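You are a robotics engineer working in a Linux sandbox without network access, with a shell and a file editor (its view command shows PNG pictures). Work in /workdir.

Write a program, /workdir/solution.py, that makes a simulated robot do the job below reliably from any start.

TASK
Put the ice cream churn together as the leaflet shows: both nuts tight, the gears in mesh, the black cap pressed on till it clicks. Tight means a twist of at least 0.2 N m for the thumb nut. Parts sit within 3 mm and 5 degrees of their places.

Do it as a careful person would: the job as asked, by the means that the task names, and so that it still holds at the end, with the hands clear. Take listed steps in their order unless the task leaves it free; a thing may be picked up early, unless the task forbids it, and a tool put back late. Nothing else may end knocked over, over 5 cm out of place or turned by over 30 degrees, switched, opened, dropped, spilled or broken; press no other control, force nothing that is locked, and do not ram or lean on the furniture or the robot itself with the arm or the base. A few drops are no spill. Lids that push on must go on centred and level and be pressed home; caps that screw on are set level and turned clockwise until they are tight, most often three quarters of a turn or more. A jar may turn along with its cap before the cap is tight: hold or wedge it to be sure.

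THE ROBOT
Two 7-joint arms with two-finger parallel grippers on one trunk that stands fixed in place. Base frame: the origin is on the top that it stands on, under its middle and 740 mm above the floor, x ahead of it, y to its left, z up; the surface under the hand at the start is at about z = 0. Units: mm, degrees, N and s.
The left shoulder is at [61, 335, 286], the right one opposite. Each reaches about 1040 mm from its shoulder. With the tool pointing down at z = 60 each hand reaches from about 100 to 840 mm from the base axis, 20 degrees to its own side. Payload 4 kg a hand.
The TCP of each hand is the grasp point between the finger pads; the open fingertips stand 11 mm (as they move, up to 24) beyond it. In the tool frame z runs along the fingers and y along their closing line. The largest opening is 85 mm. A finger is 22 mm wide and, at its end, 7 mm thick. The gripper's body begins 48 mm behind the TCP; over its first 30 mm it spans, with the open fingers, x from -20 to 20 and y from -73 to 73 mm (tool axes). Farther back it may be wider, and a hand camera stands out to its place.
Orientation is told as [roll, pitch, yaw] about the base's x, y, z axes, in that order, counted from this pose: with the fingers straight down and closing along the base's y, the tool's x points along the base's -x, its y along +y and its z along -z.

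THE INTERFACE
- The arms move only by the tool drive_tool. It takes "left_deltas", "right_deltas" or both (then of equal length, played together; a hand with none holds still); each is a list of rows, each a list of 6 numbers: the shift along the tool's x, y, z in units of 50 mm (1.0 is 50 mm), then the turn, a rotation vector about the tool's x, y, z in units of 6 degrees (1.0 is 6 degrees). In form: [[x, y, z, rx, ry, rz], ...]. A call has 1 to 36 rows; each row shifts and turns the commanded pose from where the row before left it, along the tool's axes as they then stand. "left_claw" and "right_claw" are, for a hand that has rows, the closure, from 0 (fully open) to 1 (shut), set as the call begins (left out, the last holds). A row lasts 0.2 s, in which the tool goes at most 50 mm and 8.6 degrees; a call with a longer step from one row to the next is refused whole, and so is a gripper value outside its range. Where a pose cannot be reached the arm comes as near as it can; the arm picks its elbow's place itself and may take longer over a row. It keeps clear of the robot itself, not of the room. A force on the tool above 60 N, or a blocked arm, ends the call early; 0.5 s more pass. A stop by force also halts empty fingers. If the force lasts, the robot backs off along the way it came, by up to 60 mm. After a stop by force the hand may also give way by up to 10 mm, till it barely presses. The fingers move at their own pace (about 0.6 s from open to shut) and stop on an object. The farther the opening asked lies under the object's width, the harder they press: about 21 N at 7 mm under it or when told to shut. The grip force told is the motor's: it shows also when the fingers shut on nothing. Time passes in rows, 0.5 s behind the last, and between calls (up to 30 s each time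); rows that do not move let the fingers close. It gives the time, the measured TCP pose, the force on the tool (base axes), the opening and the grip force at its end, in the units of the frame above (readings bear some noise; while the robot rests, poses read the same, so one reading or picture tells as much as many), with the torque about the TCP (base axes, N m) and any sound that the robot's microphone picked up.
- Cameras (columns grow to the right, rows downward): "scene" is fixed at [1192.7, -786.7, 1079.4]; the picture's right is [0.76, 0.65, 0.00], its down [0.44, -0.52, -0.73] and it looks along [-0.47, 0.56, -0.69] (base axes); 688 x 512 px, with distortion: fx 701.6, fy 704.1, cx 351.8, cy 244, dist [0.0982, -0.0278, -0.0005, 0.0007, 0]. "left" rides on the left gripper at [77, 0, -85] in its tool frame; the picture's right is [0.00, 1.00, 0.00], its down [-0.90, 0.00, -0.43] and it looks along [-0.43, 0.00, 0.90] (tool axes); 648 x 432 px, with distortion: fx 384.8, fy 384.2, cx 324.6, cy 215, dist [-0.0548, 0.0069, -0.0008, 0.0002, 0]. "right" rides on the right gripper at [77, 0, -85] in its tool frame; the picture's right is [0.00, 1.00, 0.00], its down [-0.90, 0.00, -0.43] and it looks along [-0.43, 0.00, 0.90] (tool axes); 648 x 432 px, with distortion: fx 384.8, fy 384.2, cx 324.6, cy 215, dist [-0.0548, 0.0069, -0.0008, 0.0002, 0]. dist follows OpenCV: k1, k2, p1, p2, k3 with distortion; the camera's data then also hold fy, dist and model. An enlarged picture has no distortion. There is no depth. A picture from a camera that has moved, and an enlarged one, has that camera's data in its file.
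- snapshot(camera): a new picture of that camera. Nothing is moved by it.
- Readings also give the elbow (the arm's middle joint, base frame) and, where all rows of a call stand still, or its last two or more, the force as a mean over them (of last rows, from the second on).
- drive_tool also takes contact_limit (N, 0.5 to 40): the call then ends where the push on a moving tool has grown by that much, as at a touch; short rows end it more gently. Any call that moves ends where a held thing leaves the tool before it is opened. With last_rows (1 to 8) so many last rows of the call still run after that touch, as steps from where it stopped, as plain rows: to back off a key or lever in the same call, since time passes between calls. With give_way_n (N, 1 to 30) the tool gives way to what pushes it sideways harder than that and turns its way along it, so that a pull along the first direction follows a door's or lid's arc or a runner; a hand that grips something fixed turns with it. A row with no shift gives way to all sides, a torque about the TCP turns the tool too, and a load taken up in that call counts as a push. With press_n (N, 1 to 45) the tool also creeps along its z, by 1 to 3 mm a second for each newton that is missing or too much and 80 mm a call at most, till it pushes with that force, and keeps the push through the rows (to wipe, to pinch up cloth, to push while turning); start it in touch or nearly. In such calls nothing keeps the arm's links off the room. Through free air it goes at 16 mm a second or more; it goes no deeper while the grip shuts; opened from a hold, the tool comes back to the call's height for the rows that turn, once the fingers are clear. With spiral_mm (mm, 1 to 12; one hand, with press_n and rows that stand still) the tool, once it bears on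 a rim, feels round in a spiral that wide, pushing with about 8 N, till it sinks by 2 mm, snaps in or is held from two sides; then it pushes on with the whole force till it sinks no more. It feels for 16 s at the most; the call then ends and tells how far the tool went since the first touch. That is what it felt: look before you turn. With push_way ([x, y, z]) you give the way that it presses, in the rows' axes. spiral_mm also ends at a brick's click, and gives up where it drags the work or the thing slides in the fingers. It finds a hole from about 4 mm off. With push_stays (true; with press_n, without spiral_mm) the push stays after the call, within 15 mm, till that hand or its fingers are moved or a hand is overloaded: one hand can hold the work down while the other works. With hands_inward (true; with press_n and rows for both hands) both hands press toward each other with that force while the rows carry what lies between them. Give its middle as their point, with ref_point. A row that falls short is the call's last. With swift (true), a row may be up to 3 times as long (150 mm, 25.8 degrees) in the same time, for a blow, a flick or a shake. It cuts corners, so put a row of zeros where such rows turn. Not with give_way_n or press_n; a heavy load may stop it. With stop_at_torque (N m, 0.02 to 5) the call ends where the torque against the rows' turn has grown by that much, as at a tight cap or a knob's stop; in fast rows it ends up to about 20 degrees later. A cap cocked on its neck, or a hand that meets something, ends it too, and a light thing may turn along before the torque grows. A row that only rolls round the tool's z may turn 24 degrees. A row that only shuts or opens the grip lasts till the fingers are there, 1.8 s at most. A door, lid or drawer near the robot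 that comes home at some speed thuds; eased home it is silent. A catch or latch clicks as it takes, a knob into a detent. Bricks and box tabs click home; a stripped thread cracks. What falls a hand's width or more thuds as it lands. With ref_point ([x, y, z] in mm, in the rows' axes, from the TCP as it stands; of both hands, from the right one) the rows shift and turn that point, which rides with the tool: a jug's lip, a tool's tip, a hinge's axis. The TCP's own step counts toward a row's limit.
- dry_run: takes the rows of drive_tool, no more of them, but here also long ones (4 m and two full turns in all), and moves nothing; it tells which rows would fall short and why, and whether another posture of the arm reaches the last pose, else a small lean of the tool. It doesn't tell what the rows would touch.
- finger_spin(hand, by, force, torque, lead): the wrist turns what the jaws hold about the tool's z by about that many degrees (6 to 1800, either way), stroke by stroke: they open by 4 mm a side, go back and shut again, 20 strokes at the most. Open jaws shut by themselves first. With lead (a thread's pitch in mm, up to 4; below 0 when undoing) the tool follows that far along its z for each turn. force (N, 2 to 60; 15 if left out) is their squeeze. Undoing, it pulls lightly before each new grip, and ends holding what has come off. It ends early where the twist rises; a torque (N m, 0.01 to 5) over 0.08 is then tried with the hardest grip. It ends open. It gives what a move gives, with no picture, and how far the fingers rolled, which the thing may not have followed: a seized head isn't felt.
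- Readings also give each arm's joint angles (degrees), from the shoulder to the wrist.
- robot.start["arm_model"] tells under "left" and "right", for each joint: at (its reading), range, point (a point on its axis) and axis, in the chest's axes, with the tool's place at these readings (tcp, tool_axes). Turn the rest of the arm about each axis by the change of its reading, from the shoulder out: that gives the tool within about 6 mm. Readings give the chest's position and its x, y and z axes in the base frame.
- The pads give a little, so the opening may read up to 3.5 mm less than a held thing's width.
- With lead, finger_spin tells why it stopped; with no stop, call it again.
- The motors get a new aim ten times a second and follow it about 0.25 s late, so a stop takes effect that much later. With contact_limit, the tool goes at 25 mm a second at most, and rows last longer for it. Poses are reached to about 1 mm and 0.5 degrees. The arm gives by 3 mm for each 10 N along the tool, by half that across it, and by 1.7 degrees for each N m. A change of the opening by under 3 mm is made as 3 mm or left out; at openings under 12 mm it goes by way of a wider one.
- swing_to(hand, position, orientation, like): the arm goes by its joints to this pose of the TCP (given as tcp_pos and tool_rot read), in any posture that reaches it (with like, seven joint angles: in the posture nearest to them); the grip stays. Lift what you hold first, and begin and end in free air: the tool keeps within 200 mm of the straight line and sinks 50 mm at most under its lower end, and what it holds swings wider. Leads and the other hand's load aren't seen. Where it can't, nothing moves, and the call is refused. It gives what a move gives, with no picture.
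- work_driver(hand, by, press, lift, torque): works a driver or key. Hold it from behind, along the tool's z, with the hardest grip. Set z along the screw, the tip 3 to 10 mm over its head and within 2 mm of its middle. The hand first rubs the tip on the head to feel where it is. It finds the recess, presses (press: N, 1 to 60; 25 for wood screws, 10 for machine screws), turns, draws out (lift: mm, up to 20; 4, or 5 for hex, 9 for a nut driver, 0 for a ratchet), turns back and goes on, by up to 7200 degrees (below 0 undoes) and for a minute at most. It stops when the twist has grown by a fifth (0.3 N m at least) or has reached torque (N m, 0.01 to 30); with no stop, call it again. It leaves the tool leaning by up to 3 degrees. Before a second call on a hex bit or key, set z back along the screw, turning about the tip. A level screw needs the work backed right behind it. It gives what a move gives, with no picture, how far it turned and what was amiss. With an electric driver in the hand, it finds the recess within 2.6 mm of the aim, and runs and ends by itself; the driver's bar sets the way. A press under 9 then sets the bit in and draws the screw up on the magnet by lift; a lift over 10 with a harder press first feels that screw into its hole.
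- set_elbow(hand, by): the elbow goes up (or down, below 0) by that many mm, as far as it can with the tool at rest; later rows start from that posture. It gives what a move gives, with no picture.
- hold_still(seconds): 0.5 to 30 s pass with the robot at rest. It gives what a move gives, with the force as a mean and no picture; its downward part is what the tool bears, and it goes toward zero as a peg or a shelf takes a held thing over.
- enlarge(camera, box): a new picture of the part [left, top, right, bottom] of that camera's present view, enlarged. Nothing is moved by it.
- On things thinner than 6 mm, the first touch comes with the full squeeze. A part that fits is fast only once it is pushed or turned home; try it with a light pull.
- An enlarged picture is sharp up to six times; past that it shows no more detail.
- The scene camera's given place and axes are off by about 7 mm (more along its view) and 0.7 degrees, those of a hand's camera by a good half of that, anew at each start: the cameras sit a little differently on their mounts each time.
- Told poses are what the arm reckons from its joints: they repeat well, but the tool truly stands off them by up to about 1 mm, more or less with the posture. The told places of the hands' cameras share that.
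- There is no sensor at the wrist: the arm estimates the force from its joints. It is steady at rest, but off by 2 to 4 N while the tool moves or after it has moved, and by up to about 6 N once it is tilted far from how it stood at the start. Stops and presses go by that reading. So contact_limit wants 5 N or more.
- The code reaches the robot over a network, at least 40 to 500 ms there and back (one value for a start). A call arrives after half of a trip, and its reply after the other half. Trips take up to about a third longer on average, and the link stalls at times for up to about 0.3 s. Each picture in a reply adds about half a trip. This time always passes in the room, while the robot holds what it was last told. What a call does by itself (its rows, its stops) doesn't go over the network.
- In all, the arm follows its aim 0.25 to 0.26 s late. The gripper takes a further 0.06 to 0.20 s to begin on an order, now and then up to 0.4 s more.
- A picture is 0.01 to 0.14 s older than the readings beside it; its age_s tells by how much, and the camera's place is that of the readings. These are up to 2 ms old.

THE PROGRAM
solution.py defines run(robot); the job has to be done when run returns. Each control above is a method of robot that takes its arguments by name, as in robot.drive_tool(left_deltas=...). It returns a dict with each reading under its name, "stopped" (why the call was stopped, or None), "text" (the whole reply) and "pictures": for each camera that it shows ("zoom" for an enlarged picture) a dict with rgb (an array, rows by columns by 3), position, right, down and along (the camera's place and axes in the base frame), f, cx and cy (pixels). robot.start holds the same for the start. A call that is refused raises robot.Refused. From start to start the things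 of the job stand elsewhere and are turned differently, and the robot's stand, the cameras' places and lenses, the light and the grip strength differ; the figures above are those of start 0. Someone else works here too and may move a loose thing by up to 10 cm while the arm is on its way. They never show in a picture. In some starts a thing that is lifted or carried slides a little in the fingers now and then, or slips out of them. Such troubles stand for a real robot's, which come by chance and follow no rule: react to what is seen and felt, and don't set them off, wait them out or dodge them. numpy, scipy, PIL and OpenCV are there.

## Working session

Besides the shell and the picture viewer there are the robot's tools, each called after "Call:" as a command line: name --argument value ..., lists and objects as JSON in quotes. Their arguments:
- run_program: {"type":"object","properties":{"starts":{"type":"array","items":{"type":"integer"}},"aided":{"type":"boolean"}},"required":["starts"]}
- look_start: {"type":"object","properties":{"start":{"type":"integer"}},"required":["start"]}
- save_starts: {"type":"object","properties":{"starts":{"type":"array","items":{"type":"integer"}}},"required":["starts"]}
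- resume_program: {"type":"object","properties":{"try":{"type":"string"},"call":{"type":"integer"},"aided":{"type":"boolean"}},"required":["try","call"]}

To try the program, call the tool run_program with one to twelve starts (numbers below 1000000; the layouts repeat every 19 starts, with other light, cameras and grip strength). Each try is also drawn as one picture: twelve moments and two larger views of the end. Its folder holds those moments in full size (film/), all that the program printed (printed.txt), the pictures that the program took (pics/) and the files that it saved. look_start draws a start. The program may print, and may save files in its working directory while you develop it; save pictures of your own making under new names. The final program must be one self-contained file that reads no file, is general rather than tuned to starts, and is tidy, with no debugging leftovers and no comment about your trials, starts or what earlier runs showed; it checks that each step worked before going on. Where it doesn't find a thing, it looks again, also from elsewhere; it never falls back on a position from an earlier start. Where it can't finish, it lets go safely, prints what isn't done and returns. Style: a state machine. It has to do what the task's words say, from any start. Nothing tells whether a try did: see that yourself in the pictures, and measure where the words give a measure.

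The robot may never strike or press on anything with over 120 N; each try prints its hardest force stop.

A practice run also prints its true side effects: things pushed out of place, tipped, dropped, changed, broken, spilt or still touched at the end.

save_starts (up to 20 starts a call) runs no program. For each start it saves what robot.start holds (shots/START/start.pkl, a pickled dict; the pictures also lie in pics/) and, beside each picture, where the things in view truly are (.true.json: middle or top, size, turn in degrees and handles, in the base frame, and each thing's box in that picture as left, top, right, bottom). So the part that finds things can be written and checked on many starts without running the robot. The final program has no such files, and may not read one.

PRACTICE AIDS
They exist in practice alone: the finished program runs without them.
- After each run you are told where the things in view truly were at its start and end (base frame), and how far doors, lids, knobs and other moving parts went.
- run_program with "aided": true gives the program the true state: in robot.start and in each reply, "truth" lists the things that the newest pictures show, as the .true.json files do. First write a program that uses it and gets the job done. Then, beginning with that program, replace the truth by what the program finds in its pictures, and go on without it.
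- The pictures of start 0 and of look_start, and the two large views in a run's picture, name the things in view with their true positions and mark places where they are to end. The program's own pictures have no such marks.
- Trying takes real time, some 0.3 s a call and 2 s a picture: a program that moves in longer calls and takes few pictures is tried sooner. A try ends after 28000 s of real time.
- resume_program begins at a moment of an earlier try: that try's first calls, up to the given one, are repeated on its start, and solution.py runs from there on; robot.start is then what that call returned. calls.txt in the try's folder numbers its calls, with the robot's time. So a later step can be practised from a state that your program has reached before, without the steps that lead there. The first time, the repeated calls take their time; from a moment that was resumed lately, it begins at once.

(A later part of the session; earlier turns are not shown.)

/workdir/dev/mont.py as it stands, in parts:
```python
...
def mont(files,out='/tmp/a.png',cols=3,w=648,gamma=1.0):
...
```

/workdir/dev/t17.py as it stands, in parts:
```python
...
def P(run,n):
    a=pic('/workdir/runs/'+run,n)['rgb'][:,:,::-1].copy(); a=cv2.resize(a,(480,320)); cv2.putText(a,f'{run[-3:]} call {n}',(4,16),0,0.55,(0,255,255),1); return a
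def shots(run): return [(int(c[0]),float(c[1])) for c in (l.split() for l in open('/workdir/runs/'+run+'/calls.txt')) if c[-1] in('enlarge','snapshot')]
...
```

```bash
cd /workdir/dev; cat src/c_vision.py; cat src/e_hand.py
```

```text
# ---------------------------------------------------------------- pictures and edge fitting


class Camera:
    """An ideal camera at a pose, with the things known to stand in its way as (shape, frame) pairs."""

    def __init__(self, frame, focal=385.0, centre=(324, 216), size=(648, 432), blockers=()):
        self.focal, self.centre, self.size = float(focal), np.array(centre, float), np.array(size)
        self.blockers = list(blockers)
        self.place(frame)

    def place(self, frame):
        self.frame, self.from_base, self.eye = frame, inverse(frame), frame[:3, 3]

    def pixels(self, camera_points):
        return camera_points[..., :2] / np.maximum(camera_points[..., 2:], 1.0) * self.focal + self.centre

    def project(self, points):
        return self.pixels(transform(self.from_base, points))

    def inside(self, pixels, margin=2):
        return np.all((pixels >= margin) & (pixels <= self.size - 1 - margin), axis=-1)

    def blocked(self, points, others=()):
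        """Which points are hidden by the blockers or by other (shape, frame) pairs."""
        result = np.zeros(len(points), bool)
        if not len(points):
            return result
        lengths = np.linalg.norm(points - self.eye, axis=1)
        rays = (points - self.eye) / lengths[:, None]
        aim = unit(rays.mean(0))
        cone = math.acos(min((rays @ aim).min(), 1))
        for shape, frame in [*others, *self.blockers]:
            axes = frame[:3, :3]
            eye, way = (self.eye - frame[:3, 3]) @ axes, aim @ axes
            to_middle = shape.middle - eye
            distance = math.sqrt(to_middle @ to_middle)
            if distance < shape.radius or (math.acos(min(way @ to_middle / distance, 1))
                                           < cone + math.asin(shape.radius / distance)):
                result |= shape.hides(eye, rays @ axes, lengths - 0.4, way, cone)
        return result

    def edges(self, shape, frame, most=900):
        """The shape's edge points that this view shows: their indices, and how many points each stands for."""
        placed = self.from_base @ frame
        index = shape.contour(inverse(placed)[:3, 3])
        points = transform(placed, shape.points[index])
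        index = index[(points[:, 2] > 20) & self.inside(self.pixels(points), 3)]
        stride = max(len(index) / most, 1)
        index = index[(np.arange(int(len(index) / stride)) * stride).astype(int)]
        return index[~self.blocked(transform(frame, shape.points[index]), [(shape, frame)])], stride

    def trace(self, shape, frame, index, stride):
        """For edge points: their place in the camera's frame, pixel, normal and length in the picture."""
        placed = self.from_base @ frame
        points = transform(placed, shape.points[index])
        pixels = self.pixels(points)
        along = self.pixels(points + shape.steps[index] @ placed[:3, :3].T) - pixels
        lengths = np.linalg.norm(along, axis=1) + 1e-9
        return points, pixels, along[:, ::-1] * (1, -1) / lengths[:, None], lengths * stride


class View(Camera):
    """An undistorted picture from a camera that sits at mount on a tool."""

    def __init__(self, picture, tool, mount, opening):
        self.rgb, self.tool, self.fingers = picture["rgb"], tool, (finger_shape(round(opening)), tool)
        size = self.rgb.shape[1::-1]
        super().__init__(tool @ mount, picture["f"], (picture["cx"], picture["cy"]), size, [self.fingers])
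        if picture.get("dist") is not None:
            lens = np.array([[self.focal, 0, self.centre[0]], [0, picture["fy"], self.centre[1]], [0, 0, 1]])
            ideal = lens.copy()
            ideal[1, 1] = self.focal
            maps = cv2.initUndistortRectifyMap(lens, np.array(picture["dist"], float), None, ideal, size, cv2.CV_32FC1)
            self.rgb = cv2.remap(self.rgb, *maps, cv2.INTER_CUBIC, borderMode=cv2.BORDER_REPLICATE)
        tone = cv2.GaussianBlur((self.rgb.astype(np.float32) / 255 + 0.02) ** 0.8 * 255, (0, 0), 0.9)
        self.slopes = [cv2.Sobel(tone, cv2.CV_32F, dx, 1 - dx, scale=1 / 8) for dx in (1, 0)]
        self.grain = float(np.percentile(np.linalg.norm(self.slopes[0], axis=2)[::4, ::4], 35))
        self.neutral = np.array([95.0, 101.0, 97.0])
        self._maps, self._tints, self._silhouettes = {}, {}, {}

    def silhouette(self, shape, frame):
        key = id(shape), frame.tobytes()
        if key not in self._silhouettes:
            mask = np.zeros(self.rgb.shape[:2], np.uint8)
            triangles = transform(self.from_base @ frame, shape.triangles)
            for corners in self.pixels(triangles[(triangles[..., 2] > 20).all(1)]).round().astype(np.int32):
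                cv2.fillConvexPoly(mask, corners, 1)
            self._silhouettes[key] = cv2.dilate(mask, np.ones((5, 5), np.uint8)) > 0
        return self._silhouettes[key]

    def unblocked(self):
        """The pixels that show none of the blockers."""
        return ~np.any([self.silhouette(*blocker) for blocker in self.blockers], axis=0)

    def balance(self, board):
        """Takes the board's colour for neutral, which evens out the light and the camera's cast."""
        samples = self.rgb[self.silhouette(BOARD.shape, board) & self.unblocked()]
        if len(samples) > 3000:
            self.neutral, self._tints = np.median(samples, 0), {}

    def tint(self, name):
        """The pixels of a named colour or look, as ones."""
        if not self._tints:
            light = cv2.GaussianBlur(self.rgb.astype(np.float32), (0, 0), 0.8) / self.neutral
            logs, bright = np.log(light + 0.06), light.max(2)
            red, blue = logs[..., 0] - logs[..., 1], logs[..., 2] - logs[..., 1]
            grey = (np.abs(red - 0.11) < 0.06) & (np.abs(blue - 0.02) < 0.075)
            around = cv2.morphologyEx(bright, cv2.MORPH_CLOSE, np.ones((29, 29), np.uint8))
            self._tints = {"green": (red < -0.15) & (blue < 0), "blue": (blue > 0.22) & (red < -0.1),
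                           "red": (red > 0.5) & (blue > -0.4), "brass": (red + blue < -0.17) & (red > 0.05),
                           "cream": (np.abs(red - 0.15) < 0.07) & (blue < -0.14) & (red + blue < -0.02),
                           "white": grey & (bright > 1.5), "grey": grey & (bright > 0.4), "dark": bright < 0.33,
                           "black": (bright < 0.45 * np.minimum(around, 1)) & (np.abs(red + blue) < 0.3) & (red < 0.3),
                           "wood": (red - blue > 0.5) & (np.abs(red + blue) < 0.15) & (bright > 0.8),
                           "paper": (red - blue < 0.45) & (red > -0.05) & (bright > 1.25),
                           "edges": np.linalg.norm(np.hypot(*self.slopes), axis=2) > 12}
        return self._tints[name].astype(np.float32)

    def brightness(self, points):
        columns, rows = np.clip(self.project(points), 0, self.size - 1).round().astype(int).T
        return float(self.rgb[rows, columns].mean())

    def _saturate(self, slope):
        return slope ** 2 / (slope ** 2 + (1.5 + 2.5 * self.grain) ** 2)

    def nearest_edges(self, pixels, normals, reach):
        """For each pixel, the offset along its normal to the likeliest edge, and that edge's clearness."""
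        offsets = np.arange(-int(reach) - 2, int(reach) + 3, dtype=np.float32)
        probes = (pixels[:, None] + normals[:, None] * offsets[:, None]).astype(np.float32)
        gx, gy = (cv2.remap(slope, probes[..., 0], probes[..., 1], cv2.INTER_LINEAR) for slope in self.slopes)
        nx, ny = normals.T.astype(np.float32)[:, :, None, None]
        across = np.linalg.norm(gx * nx + gy * ny, axis=2)
        along = np.linalg.norm(gx * ny - gy * nx, axis=2)
        before, here, after = across[:, :-2], across[:, 1:-1], across[:, 2:]
        clear = self._saturate(np.maximum(here - 1.5 * along[:, 1:-1], 0)) * ((here >= before) & (here > after))
        best = np.argmax(clear * here ** 0.25 * np.exp(-(offsets[1:-1] / (reach + 0.5)) ** 2), axis=1)
        rows = np.arange(len(best))
        before, here, after = before[rows, best], here[rows, best], after[rows, best]
        fraction = 0.5 * (before - after) / np.minimum(before - 2 * here + after, -1e-6)
        return offsets[1:-1][best] + np.clip(fraction, -0.5, 0.5), clear[rows, best]

    def edge_maps(self, reach):
        """For eight directions of the normal: how clear and near an edge is at each pixel."""
        if reach not in self._maps:
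            gx, gy = self.slopes
            kernel = cv2.getStructuringElement(cv2.MORPH_ELLIPSE, (2 * int(reach * 0.6) + 1,) * 2)
            maps = []
            for angle in np.arange(8) * np.pi / 8:
                nx, ny = float(np.cos(angle)), float(np.sin(angle))
                slope = np.linalg.norm(gx * nx + gy * ny, axis=2) - np.linalg.norm(gx * ny - gy * nx, axis=2)
                clear = cv2.dilate(self._saturate(np.maximum(slope, 0) * 0.7), kernel)
                clear = cv2.GaussianBlur(clear, (0, 0), reach * 0.45)
                maps.append(clear - 0.5 * cv2.blur(clear, (8 * reach + 1,) * 2))
            self._maps[reach] = np.array(maps, np.float16)
        return self._maps[reach]


def nudged(frame, centre, step):
    """The frame after a small shift and a small turn (radians) about a centre."""
    rotation = cv2.Rodrigues(np.asarray(step[3:], float))[0]
    return pose(rotation @ (frame[:3, 3] - centre) + centre + step[:3], rotation @ frame[:3, :3])


def edge_rows(view, shape, frame, edges, reach):
    """Matches edge points to the picture: their places, pixel gradients (base frame), misses and weights."""
    points, pixels, normals, lengths = view.trace(shape, frame, *edges)
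    misses, clear = view.nearest_edges(pixels, normals, reach)
    depth = points[:, 2:]
    gradients = np.column_stack([normals, -(normals * points[:, :2] / depth).sum(1)]) * view.focal / depth
    weights = clear * np.minimum(lengths, 12) / 12
    return transform(view.frame, points), gradients @ view.frame[:3, :3].T, misses, weights


def robust_step(jacobian, misses, weights, stiffness, pull):
    """A Gauss-Newton step that discounts outliers; the prior's stiffness pulls the step toward pull."""
    step = np.zeros(jacobian.shape[1])
    for _ in range(4):
        trust = weights / (1 + (misses - jacobian @ step) ** 2) ** 2
        normal = jacobian.T @ (jacobian * trust[:, None]) + stiffness
        step = np.linalg.solve(normal, jacobian.T @ (trust * misses) + stiffness @ pull)
    return step


def fit_together(sights, frame, reaches, shift=(20, 20, 20), swivel=(20, 20, 20), prior=None, axes=np.eye(3)):
    """Refines the pose that the shapes share on the pictures' edges; sights are (shape, view) pairs.

    The reaches are search distances in mm, coarse to fine. shift (mm) and swivel (degrees) tell how far
    the pose may stray from the prior along and about the given axes."""
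    prior, middle = frame if prior is None else prior, sights[0][0].middle
    both = np.kron(np.eye(2), axes)
    stiffness = both @ np.diag(1 / np.concatenate([shift, np.radians(swivel)]) ** 2) @ both.T
    for reach in reaches:
        visible = [view.edges(shape, frame) for shape, view in sights]
        for _ in range(2):
            centre = transform(frame, middle)
            rows = []
            for (shape, view), edges in zip(sights, visible):
                if len(edges[0]):
                    pixel_reach = np.clip(reach * view.focal / np.linalg.norm(centre - view.eye), 1.5, 45)
                    points, gradients, misses, weights = edge_rows(view, shape, frame, edges, pixel_reach)
                    jacobian = np.hstack([gradients, np.cross(points - centre, gradients)])
                    scale = max(0.35 * pixel_reach, 0.6)
                    rows.append((jacobian / scale, misses / scale, weights))
            if not rows:
                return frame
            pull = np.concatenate([transform(prior, middle) - centre,
                                   np.radians(turn_vector(prior[:3, :3] @ frame[:3, :3].T))])
            frame = nudged(frame, centre, robust_step(*(np.concatenate(part) for part in zip(*rows)), stiffness, pull))
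    return frame


def fit(shape, frame, views, reaches, *limits, **options):
    return fit_together([(shape, view) for view in views], frame, reaches, *limits, **options)


def agreement(shape, frame, views, tolerance=0.25):
    """The share of the shape's visible edges that the pictures confirm, and their length in mm."""
    confirmed = total = 0.0
    for view in views:
        edges = view.edges(shape, frame)
        if len(edges[0]):
            points, pixels, normals, lengths = view.trace(shape, frame, *edges)
            scale = view.focal / np.median(points[:, 2])
            allowed = max(tolerance * scale, 1.0)
            misses, clear = view.nearest_edges(pixels, normals, 1.5 * allowed)
            confirmed += (lengths * clear * np.exp(-0.5 * (misses / allowed) ** 2)).sum() / scale
            total += lengths.sum() / scale
    return confirmed / max(total, 1e-9), confirmed


def scan(shape, frame, views, offsets, reach):
    """How well the edges match for each shift of the pose, and their length; reach (mm) is the miss tolerated."""
    scores, total = np.zeros(len(offsets)), 1e-9
    for view in views:
        edges = view.edges(shape, frame, 260)
        if len(edges[0]) < 8:
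            continue
        points, _, normals, lengths = view.trace(shape, frame, *edges)
        scale = view.focal / points[:, 2].mean()
        bins = np.round(np.arctan2(normals[:, 1], normals[:, 0]) * 8 / np.pi).astype(np.int32) % 8
        maps = view.edge_maps(int(min((2, 3, 4, 6, 9, 13, 19), key=lambda n: abs(n - reach * scale))))
        x, y, z = points.T.astype(np.float32)[:, None] + (offsets @ view.frame[:3, :3]).T.astype(np.float32)[..., None]
        z = np.float32(view.focal) / np.maximum(z, 1)
        columns, rows = (np.clip(flat * z + np.float32(centre + 0.5), 0, int(size) - 1).astype(np.int32)
                         for flat, centre, size in zip((x, y), view.centre, view.size))
        scores += maps[bins, rows, columns].astype(np.float32) @ (lengths / scale).astype(np.float32)
        total += lengths.sum() / scale
    return scores / total, total


def peaks(places, scores, count, apart):
    """The best-scoring places that lie some way apart."""
    chosen, scores = [], np.array(scores, float)
    while len(chosen) < count and np.isfinite(scores).any():
        chosen.append(places[np.argmax(scores)])
        scores[np.linalg.norm(places - chosen[-1], axis=1) < apart] = -np.inf
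    return chosen


# ---------------------------------------------------------------- arms

UPPER_ARM, FOREARM, WRIST = 420.8, 314.3, 309.5
PLAIN_POSTURE = [0, 20, 0, 85, 0, 80, 0]
NO_CARGO = np.zeros((0, 3))


class Trouble(Exception):
    """A step didn't go as planned."""


class Blocked(Trouble):
    """An arm can't get where it is to go."""


class Slipped(Trouble):
    """The held part has left the fingers."""


def attitude(tool):
    """A tool's lean from straight down, as a rotation vector, and its yaw."""
    lean = turn_onto(-Z, tool[:3, 2])
    return np.append(turn_vector(lean), yaw_of(lean.T @ tool[:3, :3] @ DOWN))


def tool_at(position, lean_and_yaw):
    lean = lean_and_yaw[:3]
    return pose(position, turn(lean, np.linalg.norm(lean)) @ turn(Z, lean_and_yaw[3]) @ DOWN)


class Hand:
    """One arm with its gripper and camera."""

    def __init__(self, robot, side):
        self.robot, self.side, self.sign = robot, side, 1 if side == "left" else -1
        self.shoulder = np.add(robot.start["chest position"], robot.start["arm_model"][side]["point"][1])
        self.mount, self.calibrated = CAMERA_MOUNT, False  # how the camera truly sits on the tool
        self._offset_rows = np.eye(6, 7) / 6
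        self.load = None  # the thing in the fingers
        self.hold = None  # its pose in the tool frame
        self.shunned = []  # poses of the tool that have given trouble
        self.sounds = []
        self._read(robot.start)
        self.tool = self.told

    def _read(self, reply):
        def reading(name):
            return np.array(reply[f"{self.side}_{name}"], float)

        self.reply = reply
        rotation = Rotation.from_euler("xyz", reading("tool_rot"), degrees=True).as_matrix()
        self.told = pose(reading("tcp_pos"), rotation @ DOWN)
        self.width, self.force, self.elbow = float(reading("width")), reading("wrist_force"), reading("elbow")
        self.joints = reading("joint angles")
        self.roll = -self.sign * self.joints[6]

    def call(self, control, **arguments):
        """Runs a control of the robot that leaves the tool at a place known only from the readings."""
        self._read(getattr(self.robot, control)(**arguments))
        self.tool = self.told
        self.sounds.append(str(self.reply.get("heard", "")))
        return self.reply

    def has_clicked(self):
        return any(word in sound for sound in self.sounds for word in ("click", "snap"))

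    def cargo(self):
        """Points on the load, in the tool frame."""
        return transform(self.hold, self.load.shape.sparse) if self.load else NO_CARGO

    def posture(self, tools):
        """With the elbow up: the wrist's distance from the shoulder, its bend and roll, and the elbow's place."""
        axes = tools[..., :3, :3]
        reach = tools[..., :3, 3] - WRIST * axes[..., 2] - self.shoulder
        span = np.linalg.norm(reach, axis=-1, keepdims=True)
        along = np.minimum((span ** 2 + UPPER_ARM ** 2 - FOREARM ** 2) / (2 * span), UPPER_ARM)
        up = Z - reach * reach[..., 2:] / span ** 2
        elbow = reach / span * along + up / np.linalg.norm(up, axis=-1, keepdims=True) * np.sqrt(UPPER_ARM ** 2 - along ** 2)
        x, y, z = np.moveaxis(np.einsum("...ij,...i->...j", axes, reach - elbow), -1, 0)
        return span[..., 0], np.degrees(np.arctan2(np.hypot(x, y), z)), np.degrees(np.arctan2(y, x)), elbow + self.shoulder

    def strain(self, tools):
        """A cost that grows toward the arm's limits and is infinite past them. Shunned poses cost more."""
        span, bend, roll, _ = self.posture(tools)
        across = -self.sign * tools[..., 1, 3]
        to_other_arm = np.linalg.norm(tools[..., :2, 3] - WRIST * tools[..., :2, 2] - self.shoulder[:2] * (1, -1), axis=-1)
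        nearness = np.array([(span - 660) / 62, (360 - span) / 80, (bend - 92) / 19, (35 - bend) / 20,
                             (np.abs(roll) - 120) / 40, (across - 100) / 200, (280 - to_other_arm) / 90])
        costs = (np.maximum(nearness, 0) ** 2).sum(0)
        for tool in self.shunned:
            alike = np.einsum("...ij,ij->...", tools[..., :3, :3], tool[:3, :3]) > 1 + 2 * np.cos(np.radians(40))
            costs = costs + 5 * (alike & (np.linalg.norm(tools[..., :3, 3] - tool[:3, 3], axis=-1) < 25))
        return np.where(nearness.max(0) > 1, np.inf, costs)

    def drive(self, poses, opening=None, **options):
        """Goes through the poses, one a row. Returns why it was stopped, if it was."""
        if opening is not None:
            options[f"{self.side}_claw"] = float(np.clip(1 - opening / FULL_OPENING, 0, 1))
        for first in range(0, len(poses), 36):
            chunk = poses[first:first + 36]
            steps = [inverse(a) @ b for a, b in zip([self.tool, *chunk], chunk)]
            rows = [np.concatenate([step[:3, 3] / 50, turn_vector(step[:3, :3]) / 6]).tolist() for step in steps]
            stopped = self.call("drive_tool", **{f"{self.side}_deltas": rows}, **options)["stopped"]
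            if self.load and (self.width < 0.6 or "left the tool" in str(stopped)):
                raise Slipped(f"the {self.load.kind.name} slipped out of the fingers")
            if stopped:
                return stopped
            if any("out of reach" in key for key in self.reply) and gap(self.told, chunk[-1]) + twist_between(self.told, chunk[-1]) > 5:
                self.shunned.append(poses[-1])
                raise Blocked(f"the {self.side} arm can't reach")
            if gap(self.told, chunk[-1]) < 3 and twist_between(self.told, chunk[-1]) < 1.5 and "press_n" not in options:
                self.tool = chunk[-1]
        return None

    def follow(self, path, pace=40.0, opening=None, **options):
        """Follows straight lines through the poses, easing in and out, at no more than pace mm a row."""
        path = [self.tool, *path]
        rows = np.cumsum([0] + [max(gap(a, b) / pace, twist_between(a, b) / 7.5, 1e-6) for a, b in zip(path, path[1:])])
        count = int(np.ceil(rows[-1])) + (2 if rows[-1] > 1 else 0)
        speeds = np.minimum(np.minimum(np.arange(count), np.arange(count)[::-1]) / 3 + 0.34, 1)
        places = np.interp(np.cumsum(speeds) / speeds.sum() * rows[-1], rows, np.arange(len(path)))
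        poses = [blend(path[min(int(t), len(path) - 2)], path[min(int(t), len(path) - 2) + 1], t - min(int(t), len(path) - 2))
                 for t in places]
        return self.drive(poses + [path[-1]], opening, **options)

    def move(self, path, pace=40.0, opening=None):
        """A move through free air."""
        stopped = self.follow(path, pace, opening)
        if stopped:
            self.shunned.append(path[-1])
            raise Blocked(f"the {self.side} arm was stopped: {stopped}")

    def feel_to(self, goal, via=None, limit=6.0):
        """A slow move that ends at a touch. Tells whether it touched."""
        return bool(self.follow([goal] if via is None else [via, goal], 5.0, contact_limit=limit))

    def pushing(self, way, force):
        """The options of a move that pushes along a way given in base axes."""
        return {"press_n": force, "push_way": (way @ self.tool[:3, :3]).tolist()}

    def press(self, way, force, search=None):
        """Pushes at one place; with search, it first feels that many mm round for a hole."""
        self.drive([self.tool] * 5, **self.pushing(way, force), **({"spiral_mm": search} if search else {}))

    def set_opening(self, opening):
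        self.drive([self.tool], opening)

    def raise_elbow(self):
        sag = self.posture(self.told)[3][2] - self.elbow[2]
        if sag > 12:
            tool = self.tool
            self.call("set_elbow", hand=self.side, by=float(sag + 10))
            self.tool = tool if gap(tool, self.told) < 3 else self.told

    def is_wound(self):
        """Whether the joints stand so far round that the arm may meet their ends."""
        return np.abs(self.joints[[0, 2, 4]]).max() > 110 or self.joints[5] < 0

    def unwind(self):
        """Swings the arm into its plain posture; the tool has to be high in free air."""
        self.call("swing_to", hand=self.side, position=self.tool[:3, 3].tolist(),
                  orientation=[0.0, 0.0, float(attitude(self.tool)[3])], like=PLAIN_POSTURE)

    def camera(self, tool):
        """The hand's camera as it would stand at a pose of the tool."""
        return Camera(tool @ self.mount)

    def _tool_of(self, picture):
        """The tool's pose, which a picture tells more finely than the readings. The gaps between the two so far are
        split into a steady offset of the readings and a shift of the told mount, which is taken out."""
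        axes = Rotation.from_matrix(np.column_stack([picture["right"], picture["down"], picture["along"]]))
        tool = pose(picture["position"], axes.as_matrix()) @ inverse(CAMERA_MOUNT)
        self._offset_rows = np.vstack([self._offset_rows, np.column_stack([tool[:3, :3], np.eye(3), (tool - self.told)[:3, 3]])])
        offsets = np.linalg.lstsq(self._offset_rows[:, :6], self._offset_rows[:, 6], rcond=None)[0]
        return tool @ pose(-offsets[:3])

    def look(self, target=None, span=None):
        """A picture: the whole view, or enlarged so that it shows span mm round the target."""
        if target is None:
            picture = self.robot.snapshot(camera=self.side)["pictures"][self.side]
        else:
            camera = self.camera(self.tool)
            half = np.clip(camera.focal * span / 2 / np.linalg.norm(target - camera.eye), 34, 216) * np.array([1.5, 1])
            middle = np.clip(camera.project(target), half, camera.size - half)
            box = [int(round(n)) for n in (*(middle - half), *(middle + half))]
            picture = self.robot.enlarge(camera=self.side, box=box)["pictures"]["zoom"]
        self.tool = self._tool_of(picture)
        return View(picture, self.tool, self.mount, self.width)

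    def calibrate(self):
        """Finds how the camera truly sits from the pads that it sees. Returns how well they then match."""
        self.mount = CAMERA_MOUNT
        self.set_opening(FULL_OPENING)
        sights = [(pad_shape(self.width), self.look(transform(self.tool, (0, y, -4)), 50)) for y in (46, -46)]
        self.set_opening(34)
        self.drive([self.tool] * 2)
        sights.append((pad_shape(self.width), self.look(transform(self.tool, (0, 0, 5)), 50)))
        for _, view in sights:
            view.place(CAMERA_MOUNT)
            view.blockers = []
        offsets = grid((9, 1), (9, 1), (12, 1.5)) @ CAMERA_MOUNT[:3, :3].T
        scores = sum(scan(shape, np.eye(4), [view], offsets, 0.8)[0] for shape, view in sights)
        results = []
        for offset in peaks(offsets, scores, 3, 2.5):
            frame = fit_together(sights, pose(offset), (1.5, 1, 0.7, 0.5, 0.4, 0.3), (4, 4, 4), (0.5, 0.5, 0.5))
            results.append((np.mean([agreement(shape, frame, [view], 0.12)[0] for shape, view in sights]), frame))
        match, frame = max(results, key=lambda result: result[0])
        self.mount = inverse(frame) @ CAMERA_MOUNT
        return match
```

```bash
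cd /workdir/dev; cat trace.py harness.py lib.py t4.py t17.py mont.py build.sh; cat ../runs/025_start323/printed.txt; ls ../runs/025_start323/pics
```

```text
# ---- DEV: tracing, overlays, checkpoints
DEV = json.load(open('/workdir/dev/dev.json'))
os.makedirs('ov', exist_ok=True)
OVN = [0]
def save_ov(tag, views, sighting):
    ims = []
    for v in views[:3]:
        im = overlay(None, v, [(sighting.kind.shape, sighting.frame)])
        ims.append(cv2.resize(im, (648, 432), interpolation=cv2.INTER_AREA))
    OVN[0] += 1
    name = '%03d_%d_%s_%s' % (OVN[0], SPY.n, tag, sighting.kind.name.replace(' ', ''))
    if ims: cv2.imwrite('ov_' + name + '.jpg', np.hstack(ims), [cv2.IMWRITE_JPEG_QUALITY, 85])
    return name
def diff(a, b):
    return 'd=%s r=%s' % (b[:3, 3] - a[:3, 3], turn_vector(b[:3, :3] @ a[:3, :3].T))
_track, _recognise, _track_held, _is_gone = track, recognise, track_held, is_gone
QUIET = [False]
def track(kind, frame, views, *a, **k):
    s = _track(kind, frame, views, *a, **k)
    if not QUIET[0]: log('TRACK', save_ov('track', views, s), 'match %.2f len %.0f' % (s.match, s.length), ps(s.frame), diff(frame, s.frame))
    return s
def is_gone(thing, view):
    QUIET[0] = True; r = _is_gone(thing, view); QUIET[0] = False
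    if r: log('GONE', save_ov('gone', [view], Sighting(thing.kind, thing.frame, [view])))
    return r
def recognise(kind, place, views, *a, **k):
    s = _recognise(kind, place, views, *a, **k)
    log('RECOG', save_ov('recog', views, s) if len(views) <= 2 and s.match > .3 else kind.name, place, 'match %.2f len %.0f merit %.0f' % (s.match, s.length, s.merit), ps(s.frame))
    return s
def track_held(kind, hold, view):
    s = _track_held(kind, hold, view); h = inverse(view.tool) @ s.frame
    log('HELD', save_ov('held', [view], s), 'match %.2f len %.0f' % (s.match, s.length), 'tool axes', diff(hold, h), 'hold', h[:3, 3])
    return s
CK = {}
def snapshot_state(job, name):
    idx = lambda t: None if t is None else job.parts.index(t)
    p = job.plan
    return dict(state=name, n=SPY.n, things=[(t.frame, t.home) for t in [job.pail, job.board, job.leaflet] + job.parts], hand=job.hands.index(job.hand),
        hands=[dict(mount=h.mount, _offset_rows=h._offset_rows, calibrated=h.calibrated, width=h.width, tool=h.tool, hold=h.hold, load=idx(h.load)) for h in job.hands],
        plan=p and dict(vars(p), hand=job.hands.index(p.hand), thing=idx(p.thing)), last_seen=job.last_seen, must_look=job.must_look)
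def restore_state(job, c):
    for t, (f, home) in zip([job.pail, job.board, job.leaflet] + job.parts, c['things']): t.frame, t.home = f, home
    job.hand = job.hands[c['hand']]; job.last_seen = c['last_seen']; job.must_look = c.get('must_look', c['last_seen'] is not None)
    for h, d in zip(job.hands, c['hands']):
        vars(h).update(d); h.mount = CAMERA_MOUNT @ d['correction'] if 'correction' in d else d['mount']; h.load = None if d['load'] is None else job.parts[d['load']]
    if c['plan']:
        job.plan = Plan.__new__(Plan); job.plan.hold = inverse(c['plan']['grip']); vars(job.plan).update(c['plan'], hand=job.hands[c['plan']['hand']], thing=job.parts[c['plan']['thing']])
STATES = [n for n in 'get_ready survey choose approach grasp carry set_down align insert tighten press_home let_go snap_cap drag verify recover inspect_seat finish give_up put_back unload'.split() if hasattr(Job, n)]
DROPPED = set()
def forced_drop(job):
    p, h = job.plan, job.hand
    i = job.parts.index(p.thing)
    if i in DROPPED or not p.final or p.thing.kind.name not in DEV.get('drop', {}): return
    DROPPED.add(i)
    rnd = np.random.default_rng([i, DEV.get('seed', 0), int(abs(job.board.frame[0, 3]) * 100)])
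    most, tilt, share = DEV['drop'][p.thing.kind.name]
    if rnd.random() > share: return
    rise, a, t = rnd.uniform(0, most), rnd.uniform(0, 360), rnd.uniform(0.3, 1) * tilt
    goal = pose(h.tool[:3, 3] + rise * Z, turn(heading(a), t) @ h.tool[:3, :3])
    if not np.isfinite(h.strain(goal)): goal = raised(h.tool, 1)
    log('DROP', p.thing.kind.name, 'rise %.0f tilt %.0f' % (rise, t))
    h.move([raised(h.tool, goal[2, 3] - h.tool[2, 3] + .1), goal], 20.)
    load, h.load = h.load, None
    h.set_opening(min(p.width + 15, 85)); h.drive([h.tool] * 3); h.load = load
    raise Slipped('forced drop')
def wrap_state(name):
    f = getattr(Job, name)
    def g(self):
        if name == 'get_ready' and DEV.get('resume'):
            C = pickle.load(open(DEV['resume'] + '/ckpt.pkl', 'rb')); c = C[DEV['call']]
            restore_state(self, c); SPY.n = c['n']; log('RESUMED', c['state'])
            return getattr(self, DEV.get('state') or c['state'])
        CK[SPY.n] = snapshot_state(self, name); pickle.dump(CK, open('ckpt.pkl', 'wb'))
        p = self.plan
        log('STATE', name, *(['plan', p.hand.side, p.thing.kind.name, 'final' if p.final else 'REST', 'from', ps(p.thing.frame), 'lean %.0f' % angle_between((p.thing.frame @ p.grip)[:3, 2], -Z), 'grip', p.grip[:3, 3], 'goal', ps(p.goal)] if name == 'approach' else [p.thing.kind.name] if p else []))
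        if name == 'choose' and sum(t.home for t in self.parts) >= DEV.get('stop_after', 99): return None
        if name == 'choose':
            for t in self.parts:
                if t.kind.name in DEV.get('skip', ()) and t.frame is not None and not t.home: t.home = True
            if self.setbacks > DEV.get('max_setbacks', 99):
                t = [t for t in self.parts if not t.home][0]
                if t.kind in (NUT, BLOCK, GEAR) and t.frame is not None and DEV.get('go_on'): log('DEV SKIP', t.kind.name); t.home = True; self.setbacks = self.regrasps = 0
                else: log('DEV STOP'); return None
        if self.setbacks > DEV.get('max_setbacks', 99) + 2 or SPY.t > DEV.get('max_time', 1e9): log('DEV STOP'); return None
        if name == 'choose' and SPY.truth and p and self.setbacks:
            log('TRUTH', [(t['name'], t['centre'], t['yaw'], t['tilt']) for t in SPY.truth if NAMES.get(t['name']) is p.thing.kind])
        try:
            if name == 'carry': forced_drop(self)
            return f(self)
        except (Trouble, self.robot.Refused) as e:
            log('TROUBLE', name, e); raise
        except Exception:
            import traceback; log('CRASH', traceback.format_exc()); print('CRASH', traceback.format_exc()[-400:]); return None
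    g.__name__ = name; setattr(Job, name, g)
for _n in STATES: wrap_state(_n)
def run(robot):
    global SPY
    if DEV.get('resume') and 'arm_model' not in robot.start:
        robot.start['arm_model'] = pickle.load(open('/workdir/shots/0/start.pkl', 'rb'))['arm_model']
    SPY = Spy(robot)
    Job(SPY).run()
    log('END')


# ================================================================ DEV ONLY
import os, pickle, time, json
np.set_printoptions(suppress=True, precision=2, linewidth=200)
LOGF = open('log.txt', 'w', buffering=1)
class Spy:
    def __init__(s, robot):
        s.r = robot; s.start = robot.start; s.Refused = robot.Refused; s.n = 0; s.t = robot.start['time_s']; s.t0 = time.time(); s.truth = robot.start.get('truth')
    def __getattr__(s, name):
        f = getattr(s.r, name)
        def g(**k):
            try: r = f(**k)
            except s.r.Refused as e:
                s.n += 1; log('REFUSED', name, e); raise
            s.n += 1
            s.t = r.get('time_s', s.t)
            if 'truth' in r: s.truth = r['truth']
            if name not in ('snapshot', 'enlarge'):
                side = k.get('hand') or ('left' if 'left_deltas' in k else 'right')
                o = {a: (len(b) if a.endswith('deltas') else (round(b, 2) if isinstance(b, float) else b)) for a, b in k.items()}
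                skip = ('left_', 'right_', 'chest', 'time_s', 'text', 'pictures', 'truth', 'stopped')
                ex = {a: b for a, b in r.items() if not a.startswith(skip) and 'joints allow' not in a}
                log('   ', name, o, *[r.get(side + '_' + q) for q in ('tcp_pos', 'tool_rot', 'wrist_force', 'width')], 'j', (r.get(side + '_joint angles') or [])[5:], r['stopped'] or '', ex or '')
            return r
        return g
SPY = None
def log(*a):
    print(f'[{SPY.n} {SPY.t:.0f}s r{time.time() - SPY.t0:.0f} c{time.process_time():.0f}]' if SPY else '', *a, file=LOGF)
def ps(f):
    if f is None: return 'None'
    return '(%.1f %.1f %.1f yaw %.1f tilt %.1f)' % (*f[:3, 3], yaw_of(f), tilt_of(f))
NAMES = {'steel canister': CANISTER, 'freezer block': BLOCK, 'churn paddle': PADDLE, 'white canister lid': LID, 'red bridge': BRIDGE, 'small gear': GEAR,
         'crank gear': CRANK, 'thumb nut': NUT, 'pin cap': CAP, 'churn pail': PAIL, 'ice cream churn leaflet': LEAFLET}
def truth_things(truth):
    out = []
    for t in truth:
        k = NAMES.get(t['name'])
        if k is None: continue
        R = turn(Z, t['yaw']) @ turn(X, t['tilt'])
        f = pose(np.array(t['centre']) - R @ k.shape.middle, R)
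        if k is LEAFLET: f = upright((*t['centre'][:2], 0), t['yaw'])
        out.append(Thing(k, f))
        if k is PAIL: out.append(Thing(BOARD, f))
    return out
def overlay(name, view, items, scale=1):
    im = cv2.resize(view.rgb[:, :, ::-1], None, fx=scale, fy=scale, interpolation=cv2.INTER_CUBIC)
    im = (255 * (im / 255.) ** 0.8).astype(np.uint8)
    for sh, fr in items:
        if fr is None: continue
        idx = view.edges(sh, fr)
        if len(idx[0]) == 0: continue
        for q in view.trace(sh, fr, *idx)[1]:
            cv2.circle(im, (int((q[0] + .5) * scale * 16 - 8), int((q[1] + .5) * scale * 16 - 8)), 14, (255, 0, 255), -1, cv2.LINE_AA, 4)
    if name: cv2.imwrite(name + '.jpg', im)
    return im
import glob,sys,os,json,pickle,time
for _f in sorted(glob.glob('/workdir/dev/src/*.py')): exec(compile(open(_f).read(),_f,'exec'))
exec(open('/workdir/dev/harness.py').read().replace("open('log.txt', 'w', buffering=1)","sys.stdout"))
from mont import mont
def pic(d,n):
    calls=[l.split() for l in open(d+'/calls.txt')]; shots=[int(c[0]) for c in calls if c[-1] in ('enlarge','snapshot')]
    fs=sorted((f for f in glob.glob(f'{d}/pics/*.png') if not os.path.basename(f).startswith('000_')),key=lambda f:int(os.path.basename(f).split('_')[0]))
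    f=fs[shots.index(n)]; p=json.load(open(f[:-4]+'.json')); p['rgb']=cv2.imread(f)[:,:,::-1].copy(); return p
def dataset(d):
    D=pickle.load(open(d+'/data.pkl','rb')); out=[]
    for tag,side,n,tool,w in D['views']:
        v=View(pic(d,n),D['cal'][side],w); v.tag=tag; v.side=side; out.append(v)
    return D,out
class FakeRobot:
    Refused=KeyError
    def __init__(s,n): s.start=pickle.load(open(f'/workdir/shots/{n%19}/start.pkl','rb'))
def load_job(run,call):
    d='/workdir/runs/'+run.replace(':','_start'); C=pickle.load(open(d+'/ckpt.pkl','rb'))
    c=C[max(k for k in C if k<=call)]; job=Job(FakeRobot(int(run.split(':')[1])))
    src=open('/workdir/dev/trace.py').read(); i=src.index('def restore_state'); j=src.index('STATES ='); exec(src[i:j],globals())
    restore_state(job,c)
    for h in job.hands:
        h.told=h.tool; h.roll=float(h.posture(h.tool)[2]); h.width=c['hands'][job.hands.index(h)].get('width',85.)
    print('loaded',c['n'],c['state']); return job
import sys; sys.path.insert(0,'/workdir/dev')
from lib import *
import copy
def views_of(run,calls,job):
    d='/workdir/runs/'+run.replace(':','_start'); out=[]
    L=open(d+'/log.txt').read()
    for n in calls:
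        p=pic(d,n)
        # which hand: nearest reading before
        import re
        side=[m for m in re.finditer(r"\[(\d+) [^\]]*\]\s+drive_tool \{'(left|right)_deltas",L) if int(m[1])<n][-1][2]
        h=job.hands[side=='right']
        out.append(View(p,pose(p['position'],Rotation.from_matrix(np.column_stack([p['right'],p['down'],p['along']])).as_matrix())@inverse(CAMERA_MOUNT),h.mount,0))
    for v in job.staged(out): v.balance(job.board.frame)
    return out
def snaps(run,a,k):
    d='/workdir/runs/'+run.replace(':','_start')
    return [int(c[0]) for c in (l.split() for l in open(d+'/calls.txt')) if c[-1]=='snapshot' and int(c[0])>a][:k]
if __name__=='__main__':
    for run,call,kind,spots in (('013:100',61,CANISTER,[('grey',42,35),('grey',60,30),('grey',42,45)]),('013:110',int(sys.argv[1]),PADDLE,[('cream',5,25),('cream',15,25),('cream',65,20)])):
        job=load_job(run,call)
        for k in (2,3,5):
            V=views_of(run,snaps(run,call,k),job)
            for tint,h,r in spots:
                K=copy.copy(kind); K.tint=tint; K.spot=(h,r)
                print(run,k,tint,h,r,np.round(seeds(K,job.staged(V),job.board.frame,4))[:,:2].tolist())
from lib import *
def P(run,n):
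    a=pic('/workdir/runs/'+run,n)['rgb'][:,:,::-1].copy(); a=cv2.resize(a,(480,320)); cv2.putText(a,f'{run[-3:]} call {n}',(4,16),0,0.55,(0,255,255),1); return a
def shots(run): return [(int(c[0]),float(c[1])) for c in (l.split() for l in open('/workdir/runs/'+run+'/calls.txt')) if c[-1] in('enlarge','snapshot')]
if __name__=='__main__':
    r='023_start309'; n=[k for k,t in shots(r) if 470<t<560]; print(n)
    mont([P('023_start306',k) for k in (414,420,424,428,436,438,445,447,448,460,477,484)]+[P(r,k) for k in n[-6:-2]],cols=4,w=440)
import sys,cv2,numpy as np,os
def mont(files,out='/tmp/a.png',cols=3,w=648,gamma=1.0):
    ims=[]
    for f in files:
        a=cv2.imread(f) if isinstance(f,str) else f
        if a is None: continue
        a=cv2.resize(a,(w,int(a.shape[0]*w/a.shape[1])),interpolation=cv2.INTER_AREA if w<a.shape[1] else cv2.INTER_CUBIC)
        if gamma!=1: a=(255*(a/255.)**gamma).astype(np.uint8)
        if isinstance(f,str): cv2.putText(a,os.path.basename(f)[:-4],(4,14),0,0.5,(0,255,255),1)
        ims.append(a)
    h=max(a.shape[0] for a in ims)
    ims=[cv2.copyMakeBorder(a,0,h-a.shape[0],0,0,0) for a in ims]
    while len(ims)%cols: ims.append(ims[0]*0)
    cv2.imwrite(out,np.vstack([np.hstack(ims[i:i+cols]) for i in range(0,len(ims),cols)]))
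if __name__=='__main__':
    mont(sys.argv[3:],cols=int(sys.argv[1]),w=int(sys.argv[2]),gamma=float(os.environ.get('G',1)),out=os.environ.get('O','/tmp/a.png'))
#!/bin/sh
# usage: build.sh extra-files...   (none: the final program)
cd /workdir/dev; cat src/*.py "$@" > ../solution.py
align: the canister slipped out of the fingers
verify: the canister isn't home
survey: not every part could be found
survey: not every part could be found
survey: not every part could be found
Not done: canister, freezer block, freezer block, freezer block, freezer block, paddle, lid, bridge, thumb nut, thumb nut, small gear, crank gear, black cap
000_left.json
000_left.png
000_right.json
000_right.png
000_scene.json
000_scene.png
007_zoom.json
007_zoom.png
008_zoom.json
008_zoom.png
012_zoom.json
012_zoom.png
014_left.json
014_left.png
017_left.json
017_left.png
020_left.json
020_left.png
022_left.json
022_left.png
025_left.json
025_left.png
028_left.json
028_left.png
031_zoom.json
031_zoom.png
034_zoom.json
034_zoom.png
037_zoom.json
037_zoom.png
039_zoom.json
039_zoom.png
042_zoom.json
042_zoom.png
044_zoom.json
044_zoom.png
047_zoom.json
047_zoom.png
049_zoom.json
049_zoom.png
052_zoom.json
052_zoom.png
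054_zoom.json
054_zoom.png
058_zoom.json
058_zoom.png
059_zoom.json
059_zoom.png
062_zoom.json
062_zoom.png
064_right.json
064_right.png
067_zoom.json
067_zoom.png
071_zoom.json
071_zoom.png
075_zoom.json
075_zoom.png
079_zoom.json
079_zoom.png
082_zoom.json
082_zoom.png
084_zoom.json
084_zoom.png
089_right.json
089_right.png
091_right.json
091_right.png
097_zoom.json
097_zoom.png
099_zoom.json
099_zoom.png
103_left.json
103_left.png
105_zoom.json
105_zoom.png
107_zoom.json
107_zoom.png
112_left.json
112_left.png
118_zoom.json
118_zoom.png
120_zoom.json
120_zoom.png
124_right.json
124_right.png
127_right.json
127_right.png
130_zoom.json
130_zoom.png
132_zoom.json
132_zoom.png
135_right.json
135_right.png
138_right.json
138_right.png
142_zoom.json
142_zoom.png
144_zoom.json
144_zoom.png
148_left.json
148_left.png
150_left.json
150_left.png
153_left.json
153_left.png
155_left.json
155_left.png
158_left.json
158_left.png
161_zoom.json
161_zoom.png
163_zoom.json
163_zoom.png
167_right.json
167_right.png
170_right.json
170_right.png
173_right.json
173_right.png
176_zoom.json
176_zoom.png
178_zoom.json
178_zoom.png
182_left.json
182_left.png
184_left.json
184_left.png
187_left.json
187_left.png
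189_left.json
189_left.png
191_left.json
191_left.png
194_zoom.json
194_zoom.png
196_zoom.json
196_zoom.png
199_left.json
199_left.png
204_zoom.json
204_zoom.png
206_zoom.json
206_zoom.png
209_right.json
209_right.png
212_right.json
212_right.png
214_right.json
214_right.png
216_right.json
216_right.png
218_zoom.json
218_zoom.png
221_zoom.json
221_zoom.png
225_right.json
225_right.png
227_right.json
227_right.png
231_right.json
231_right.png
233_right.json
233_right.png
237_zoom.json
237_zoom.png
239_zoom.json
239_zoom.png
243_left.json
243_left.png
245_left.json
245_left.png
247_left.json
247_left.png
250_left.json
250_left.png
252_left.json
252_left.png
254_left.json
254_left.png
258_zoom.json
258_zoom.png
261_zoom.json
261_zoom.png
264_right.json
264_right.png
266_right.json
266_right.png
268_right.json
268_right.png
271_right.json
271_right.png
274_right.json
274_right.png
276_right.json
276_right.png
279_zoom.json
279_zoom.png
282_zoom.json
282_zoom.png
```

```bash
cd /workdir/dev; sed -n 50,90p ../runs/025_start323/calls.txt; python3 - <<'E'
from t17 import *
r='025_start323'; n=[k for k,t in shots(r) if 52<=k<=90]; print(n)
mont([P(r,k) for k in n[:12]],cols=4,w=440)
E
```

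```text
50 149.3 s drive_tool
51 149.4 s snapshot
52 151.0 s drive_tool
53 151.1 s enlarge
54 154.8 s drive_tool
55 156.0 s drive_tool
56 157.9 s drive_tool
57 158.0 s enlarge
58 164.4 s drive_tool
59 166.6 s drive_tool
60 166.7 s enlarge
61 168.2 s drive_tool
62 169.3 s drive_tool
63 170.9 s drive_tool
64 171.0 s enlarge
65 173.2 s drive_tool
66 173.3 s enlarge
67 176.4 s drive_tool
68 176.5 s enlarge
69 179.2 s drive_tool
70 184.8 s drive_tool
71 186.6 s drive_tool
72 186.8 s snapshot
73 194.4 s drive_tool
74 194.6 s snapshot
75 206.4 s drive_tool
76 208.6 s drive_tool
77 210.0 s set_elbow
78 210.1 s enlarge
79 213.3 s drive_tool
80 213.5 s enlarge
81 221.5 s drive_tool
82 223.0 s drive_tool
83 223.1 s snapshot
84 230.3 s drive_tool
85 230.4 s enlarge
86 232.9 s drive_tool
87 233.1 s enlarge
88 243.7 s drive_tool
89 245.3 s drive_tool
90 246.8 s drive_tool
[53, 57, 60, 64, 66, 68, 72, 74, 78, 80, 83, 85, 87]
```

View /tmp/a.png

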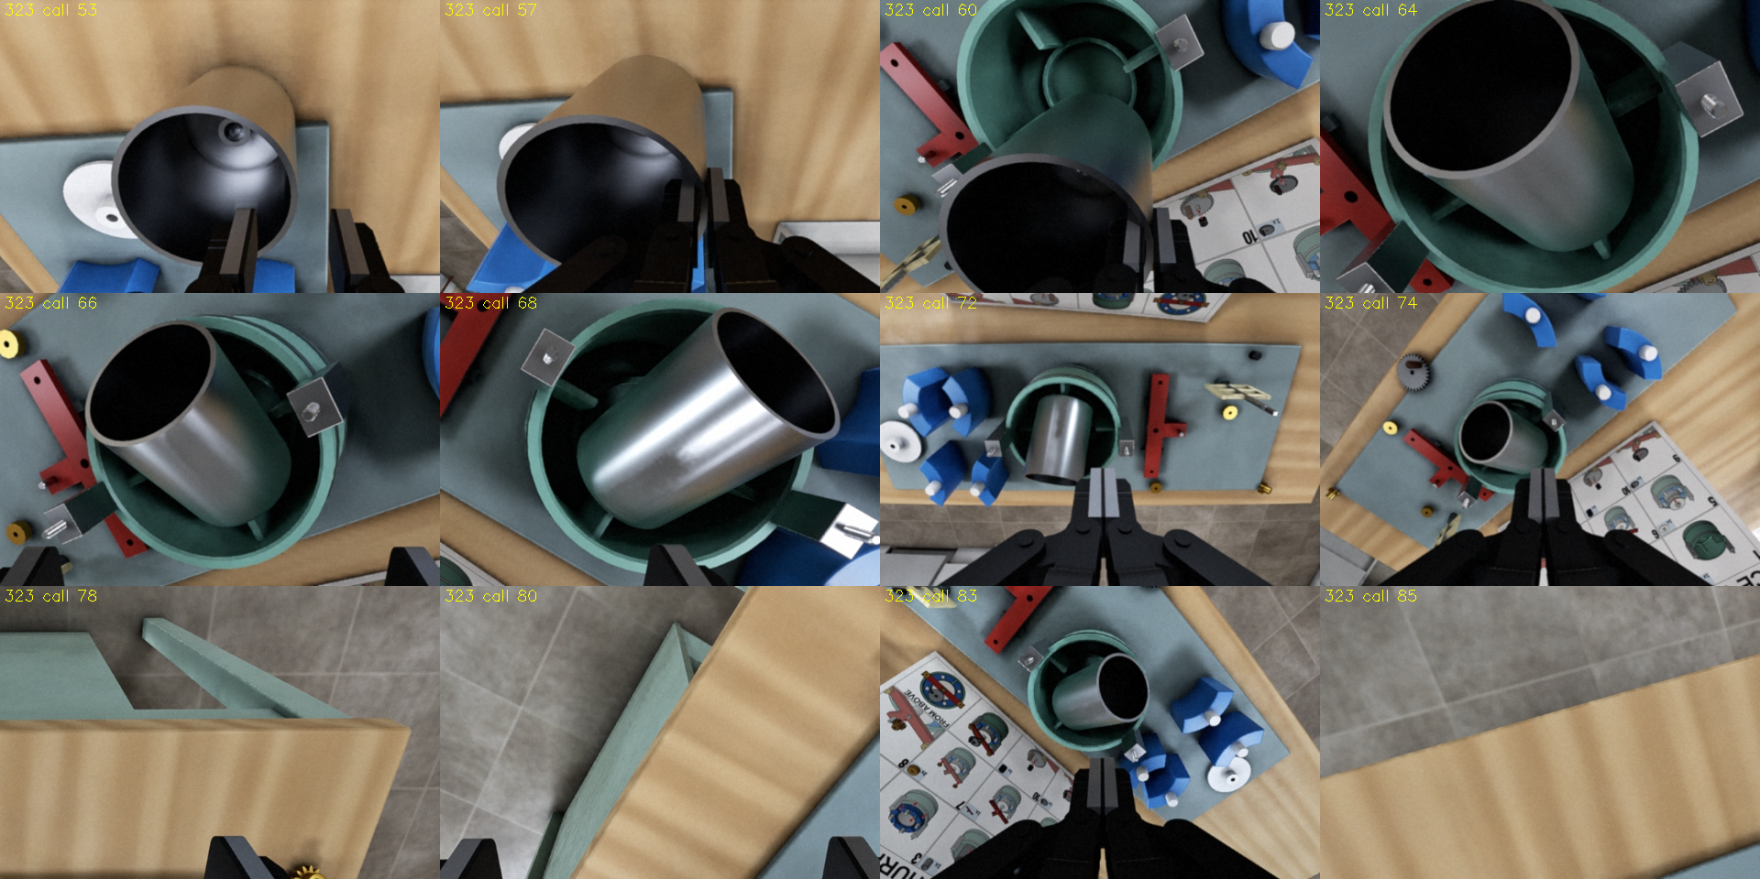

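```bash
cd /workdir/runs; grep -H "slipped" 0[12]*/printed.txt | grep -v forced | awk -F: '{print $2 ":" $3}' | sort | uniq -c | sort -rn | head -50; echo; for d in 023_start3* 025_start3*; do echo "== $d: $(tr '\n' '|' < $d/printed.txt | cut -c1-260)"; done
```

```text
     18 grasp: the freezer block slipped out of the fingers
     12 carry: the thumb nut slipped out of the fingers
     12 carry: the freezer block slipped out of the fingers
      6 grasp: the thumb nut slipped out of the fingers
      5 carry: the lid slipped out of the fingers
      4 carry: the small gear slipped out of the fingers
      4 carry: the canister slipped out of the fingers
      3 grasp: the paddle slipped out of the fingers
      3 carry: the paddle slipped out of the fingers
      3 carry: the bridge slipped out of the fingers
      2 grasp: the canister slipped out of the fingers
      2 carry: the crank gear slipped out of the fingers
      2 carry: the black cap slipped out of the fingers
      1 grasp: the small gear slipped out of the fingers
      1 grasp: the lid slipped out of the fingers
      1 grasp: the crank gear slipped out of the fingers
      1 align: the canister slipped out of the fingers

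== 023_start300: The churn is put together.|
== 023_start301: grasp: the canister slipped out of the fingers|carry: the freezer block slipped out of the fingers|The churn is put together.|
== 023_start302: grasp: the freezer block slipped out of the fingers|The churn is put together.|
== 023_start303: carry: the bridge slipped out of the fingers|carry: the thumb nut slipped out of the fingers|The churn is put together.|
== 023_start304: The churn is put together.|
== 023_start305: approach: the lid isn't where it was|The churn is put together.|
== 023_start306: insert: the canister stays 3 mm above its seat|carry: the freezer block slipped out of the fingers|grasp: the thumb nut slipped out of the fingers|align: the black cap can't be made out in the fingers|align: the black cap can't be made out in the fingers|carry
== 023_start307: The churn is put together.|
== 023_start308: grasp: the freezer block slipped out of the fingers|grasp: the freezer block slipped out of the fingers|approach: the freezer block has been moved|grasp: the paddle slipped out of the fingers|grasp: the thumb nut slipped out of the fingers|carry: the black cap
== 023_start309: The churn is put together.|
== 023_start310: carry: the bridge slipped out of the fingers|insert: the bridge has gone down beside its seat|carry: the crank gear slipped out of the fingers|The churn is put together.|
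== 023_start311: approach: the canister isn't where it was|The churn is put together.|
== 025_start312: The churn is put together.|
== 025_start313: The churn is put together.|
== 025_start314: grasp: the freezer block slipped out of the fingers|grasp: the freezer block slipped out of the fingers|approach: the freezer block has been moved|carry: the lid slipped out of the fingers|The churn is put together.|
== 025_start315: carry: the thumb nut slipped out of the fingers|grasp: the thumb nut slipped out of the fingers|carry: the thumb nut slipped out of the fingers|grasp: the thumb nut slipped out of the fingers|approach: the thumb nut isn't where it was|The churn is put together
== 025_start316: grasp: the fingers didn't close on the thumb nut as they should|The churn is put together.|
== 025_start317: carry: the freezer block slipped out of the fingers|approach: the freezer block has been moved|carry: the freezer block slipped out of the fingers|carry: the freezer block slipped out of the fingers|carry: the thumb nut slipped out of the fingers|carry: the th
== 025_start318: carry: the paddle slipped out of the fingers|carry: the thumb nut slipped out of the fingers|The churn is put together.|
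== 025_start319: The churn is put together.|
== 025_start320: The churn is put together.|
== 025_start321: grasp: the freezer block slipped out of the fingers|carry: the thumb nut slipped out of the fingers|carry: the thumb nut slipped out of the fingers|carry: the crank gear slipped out of the fingers|The churn is put together.|
== 025_start322: grasp: the fingers didn't close on the black cap as they should|The churn is put together.|
== 025_start323: align: the canister slipped out of the fingers|verify: the canister isn't home|survey: not every part could be found|survey: not every part could be found|survey: not every part could be found|Not done: canister, freezer block, freezer block, freezer block, fr
```

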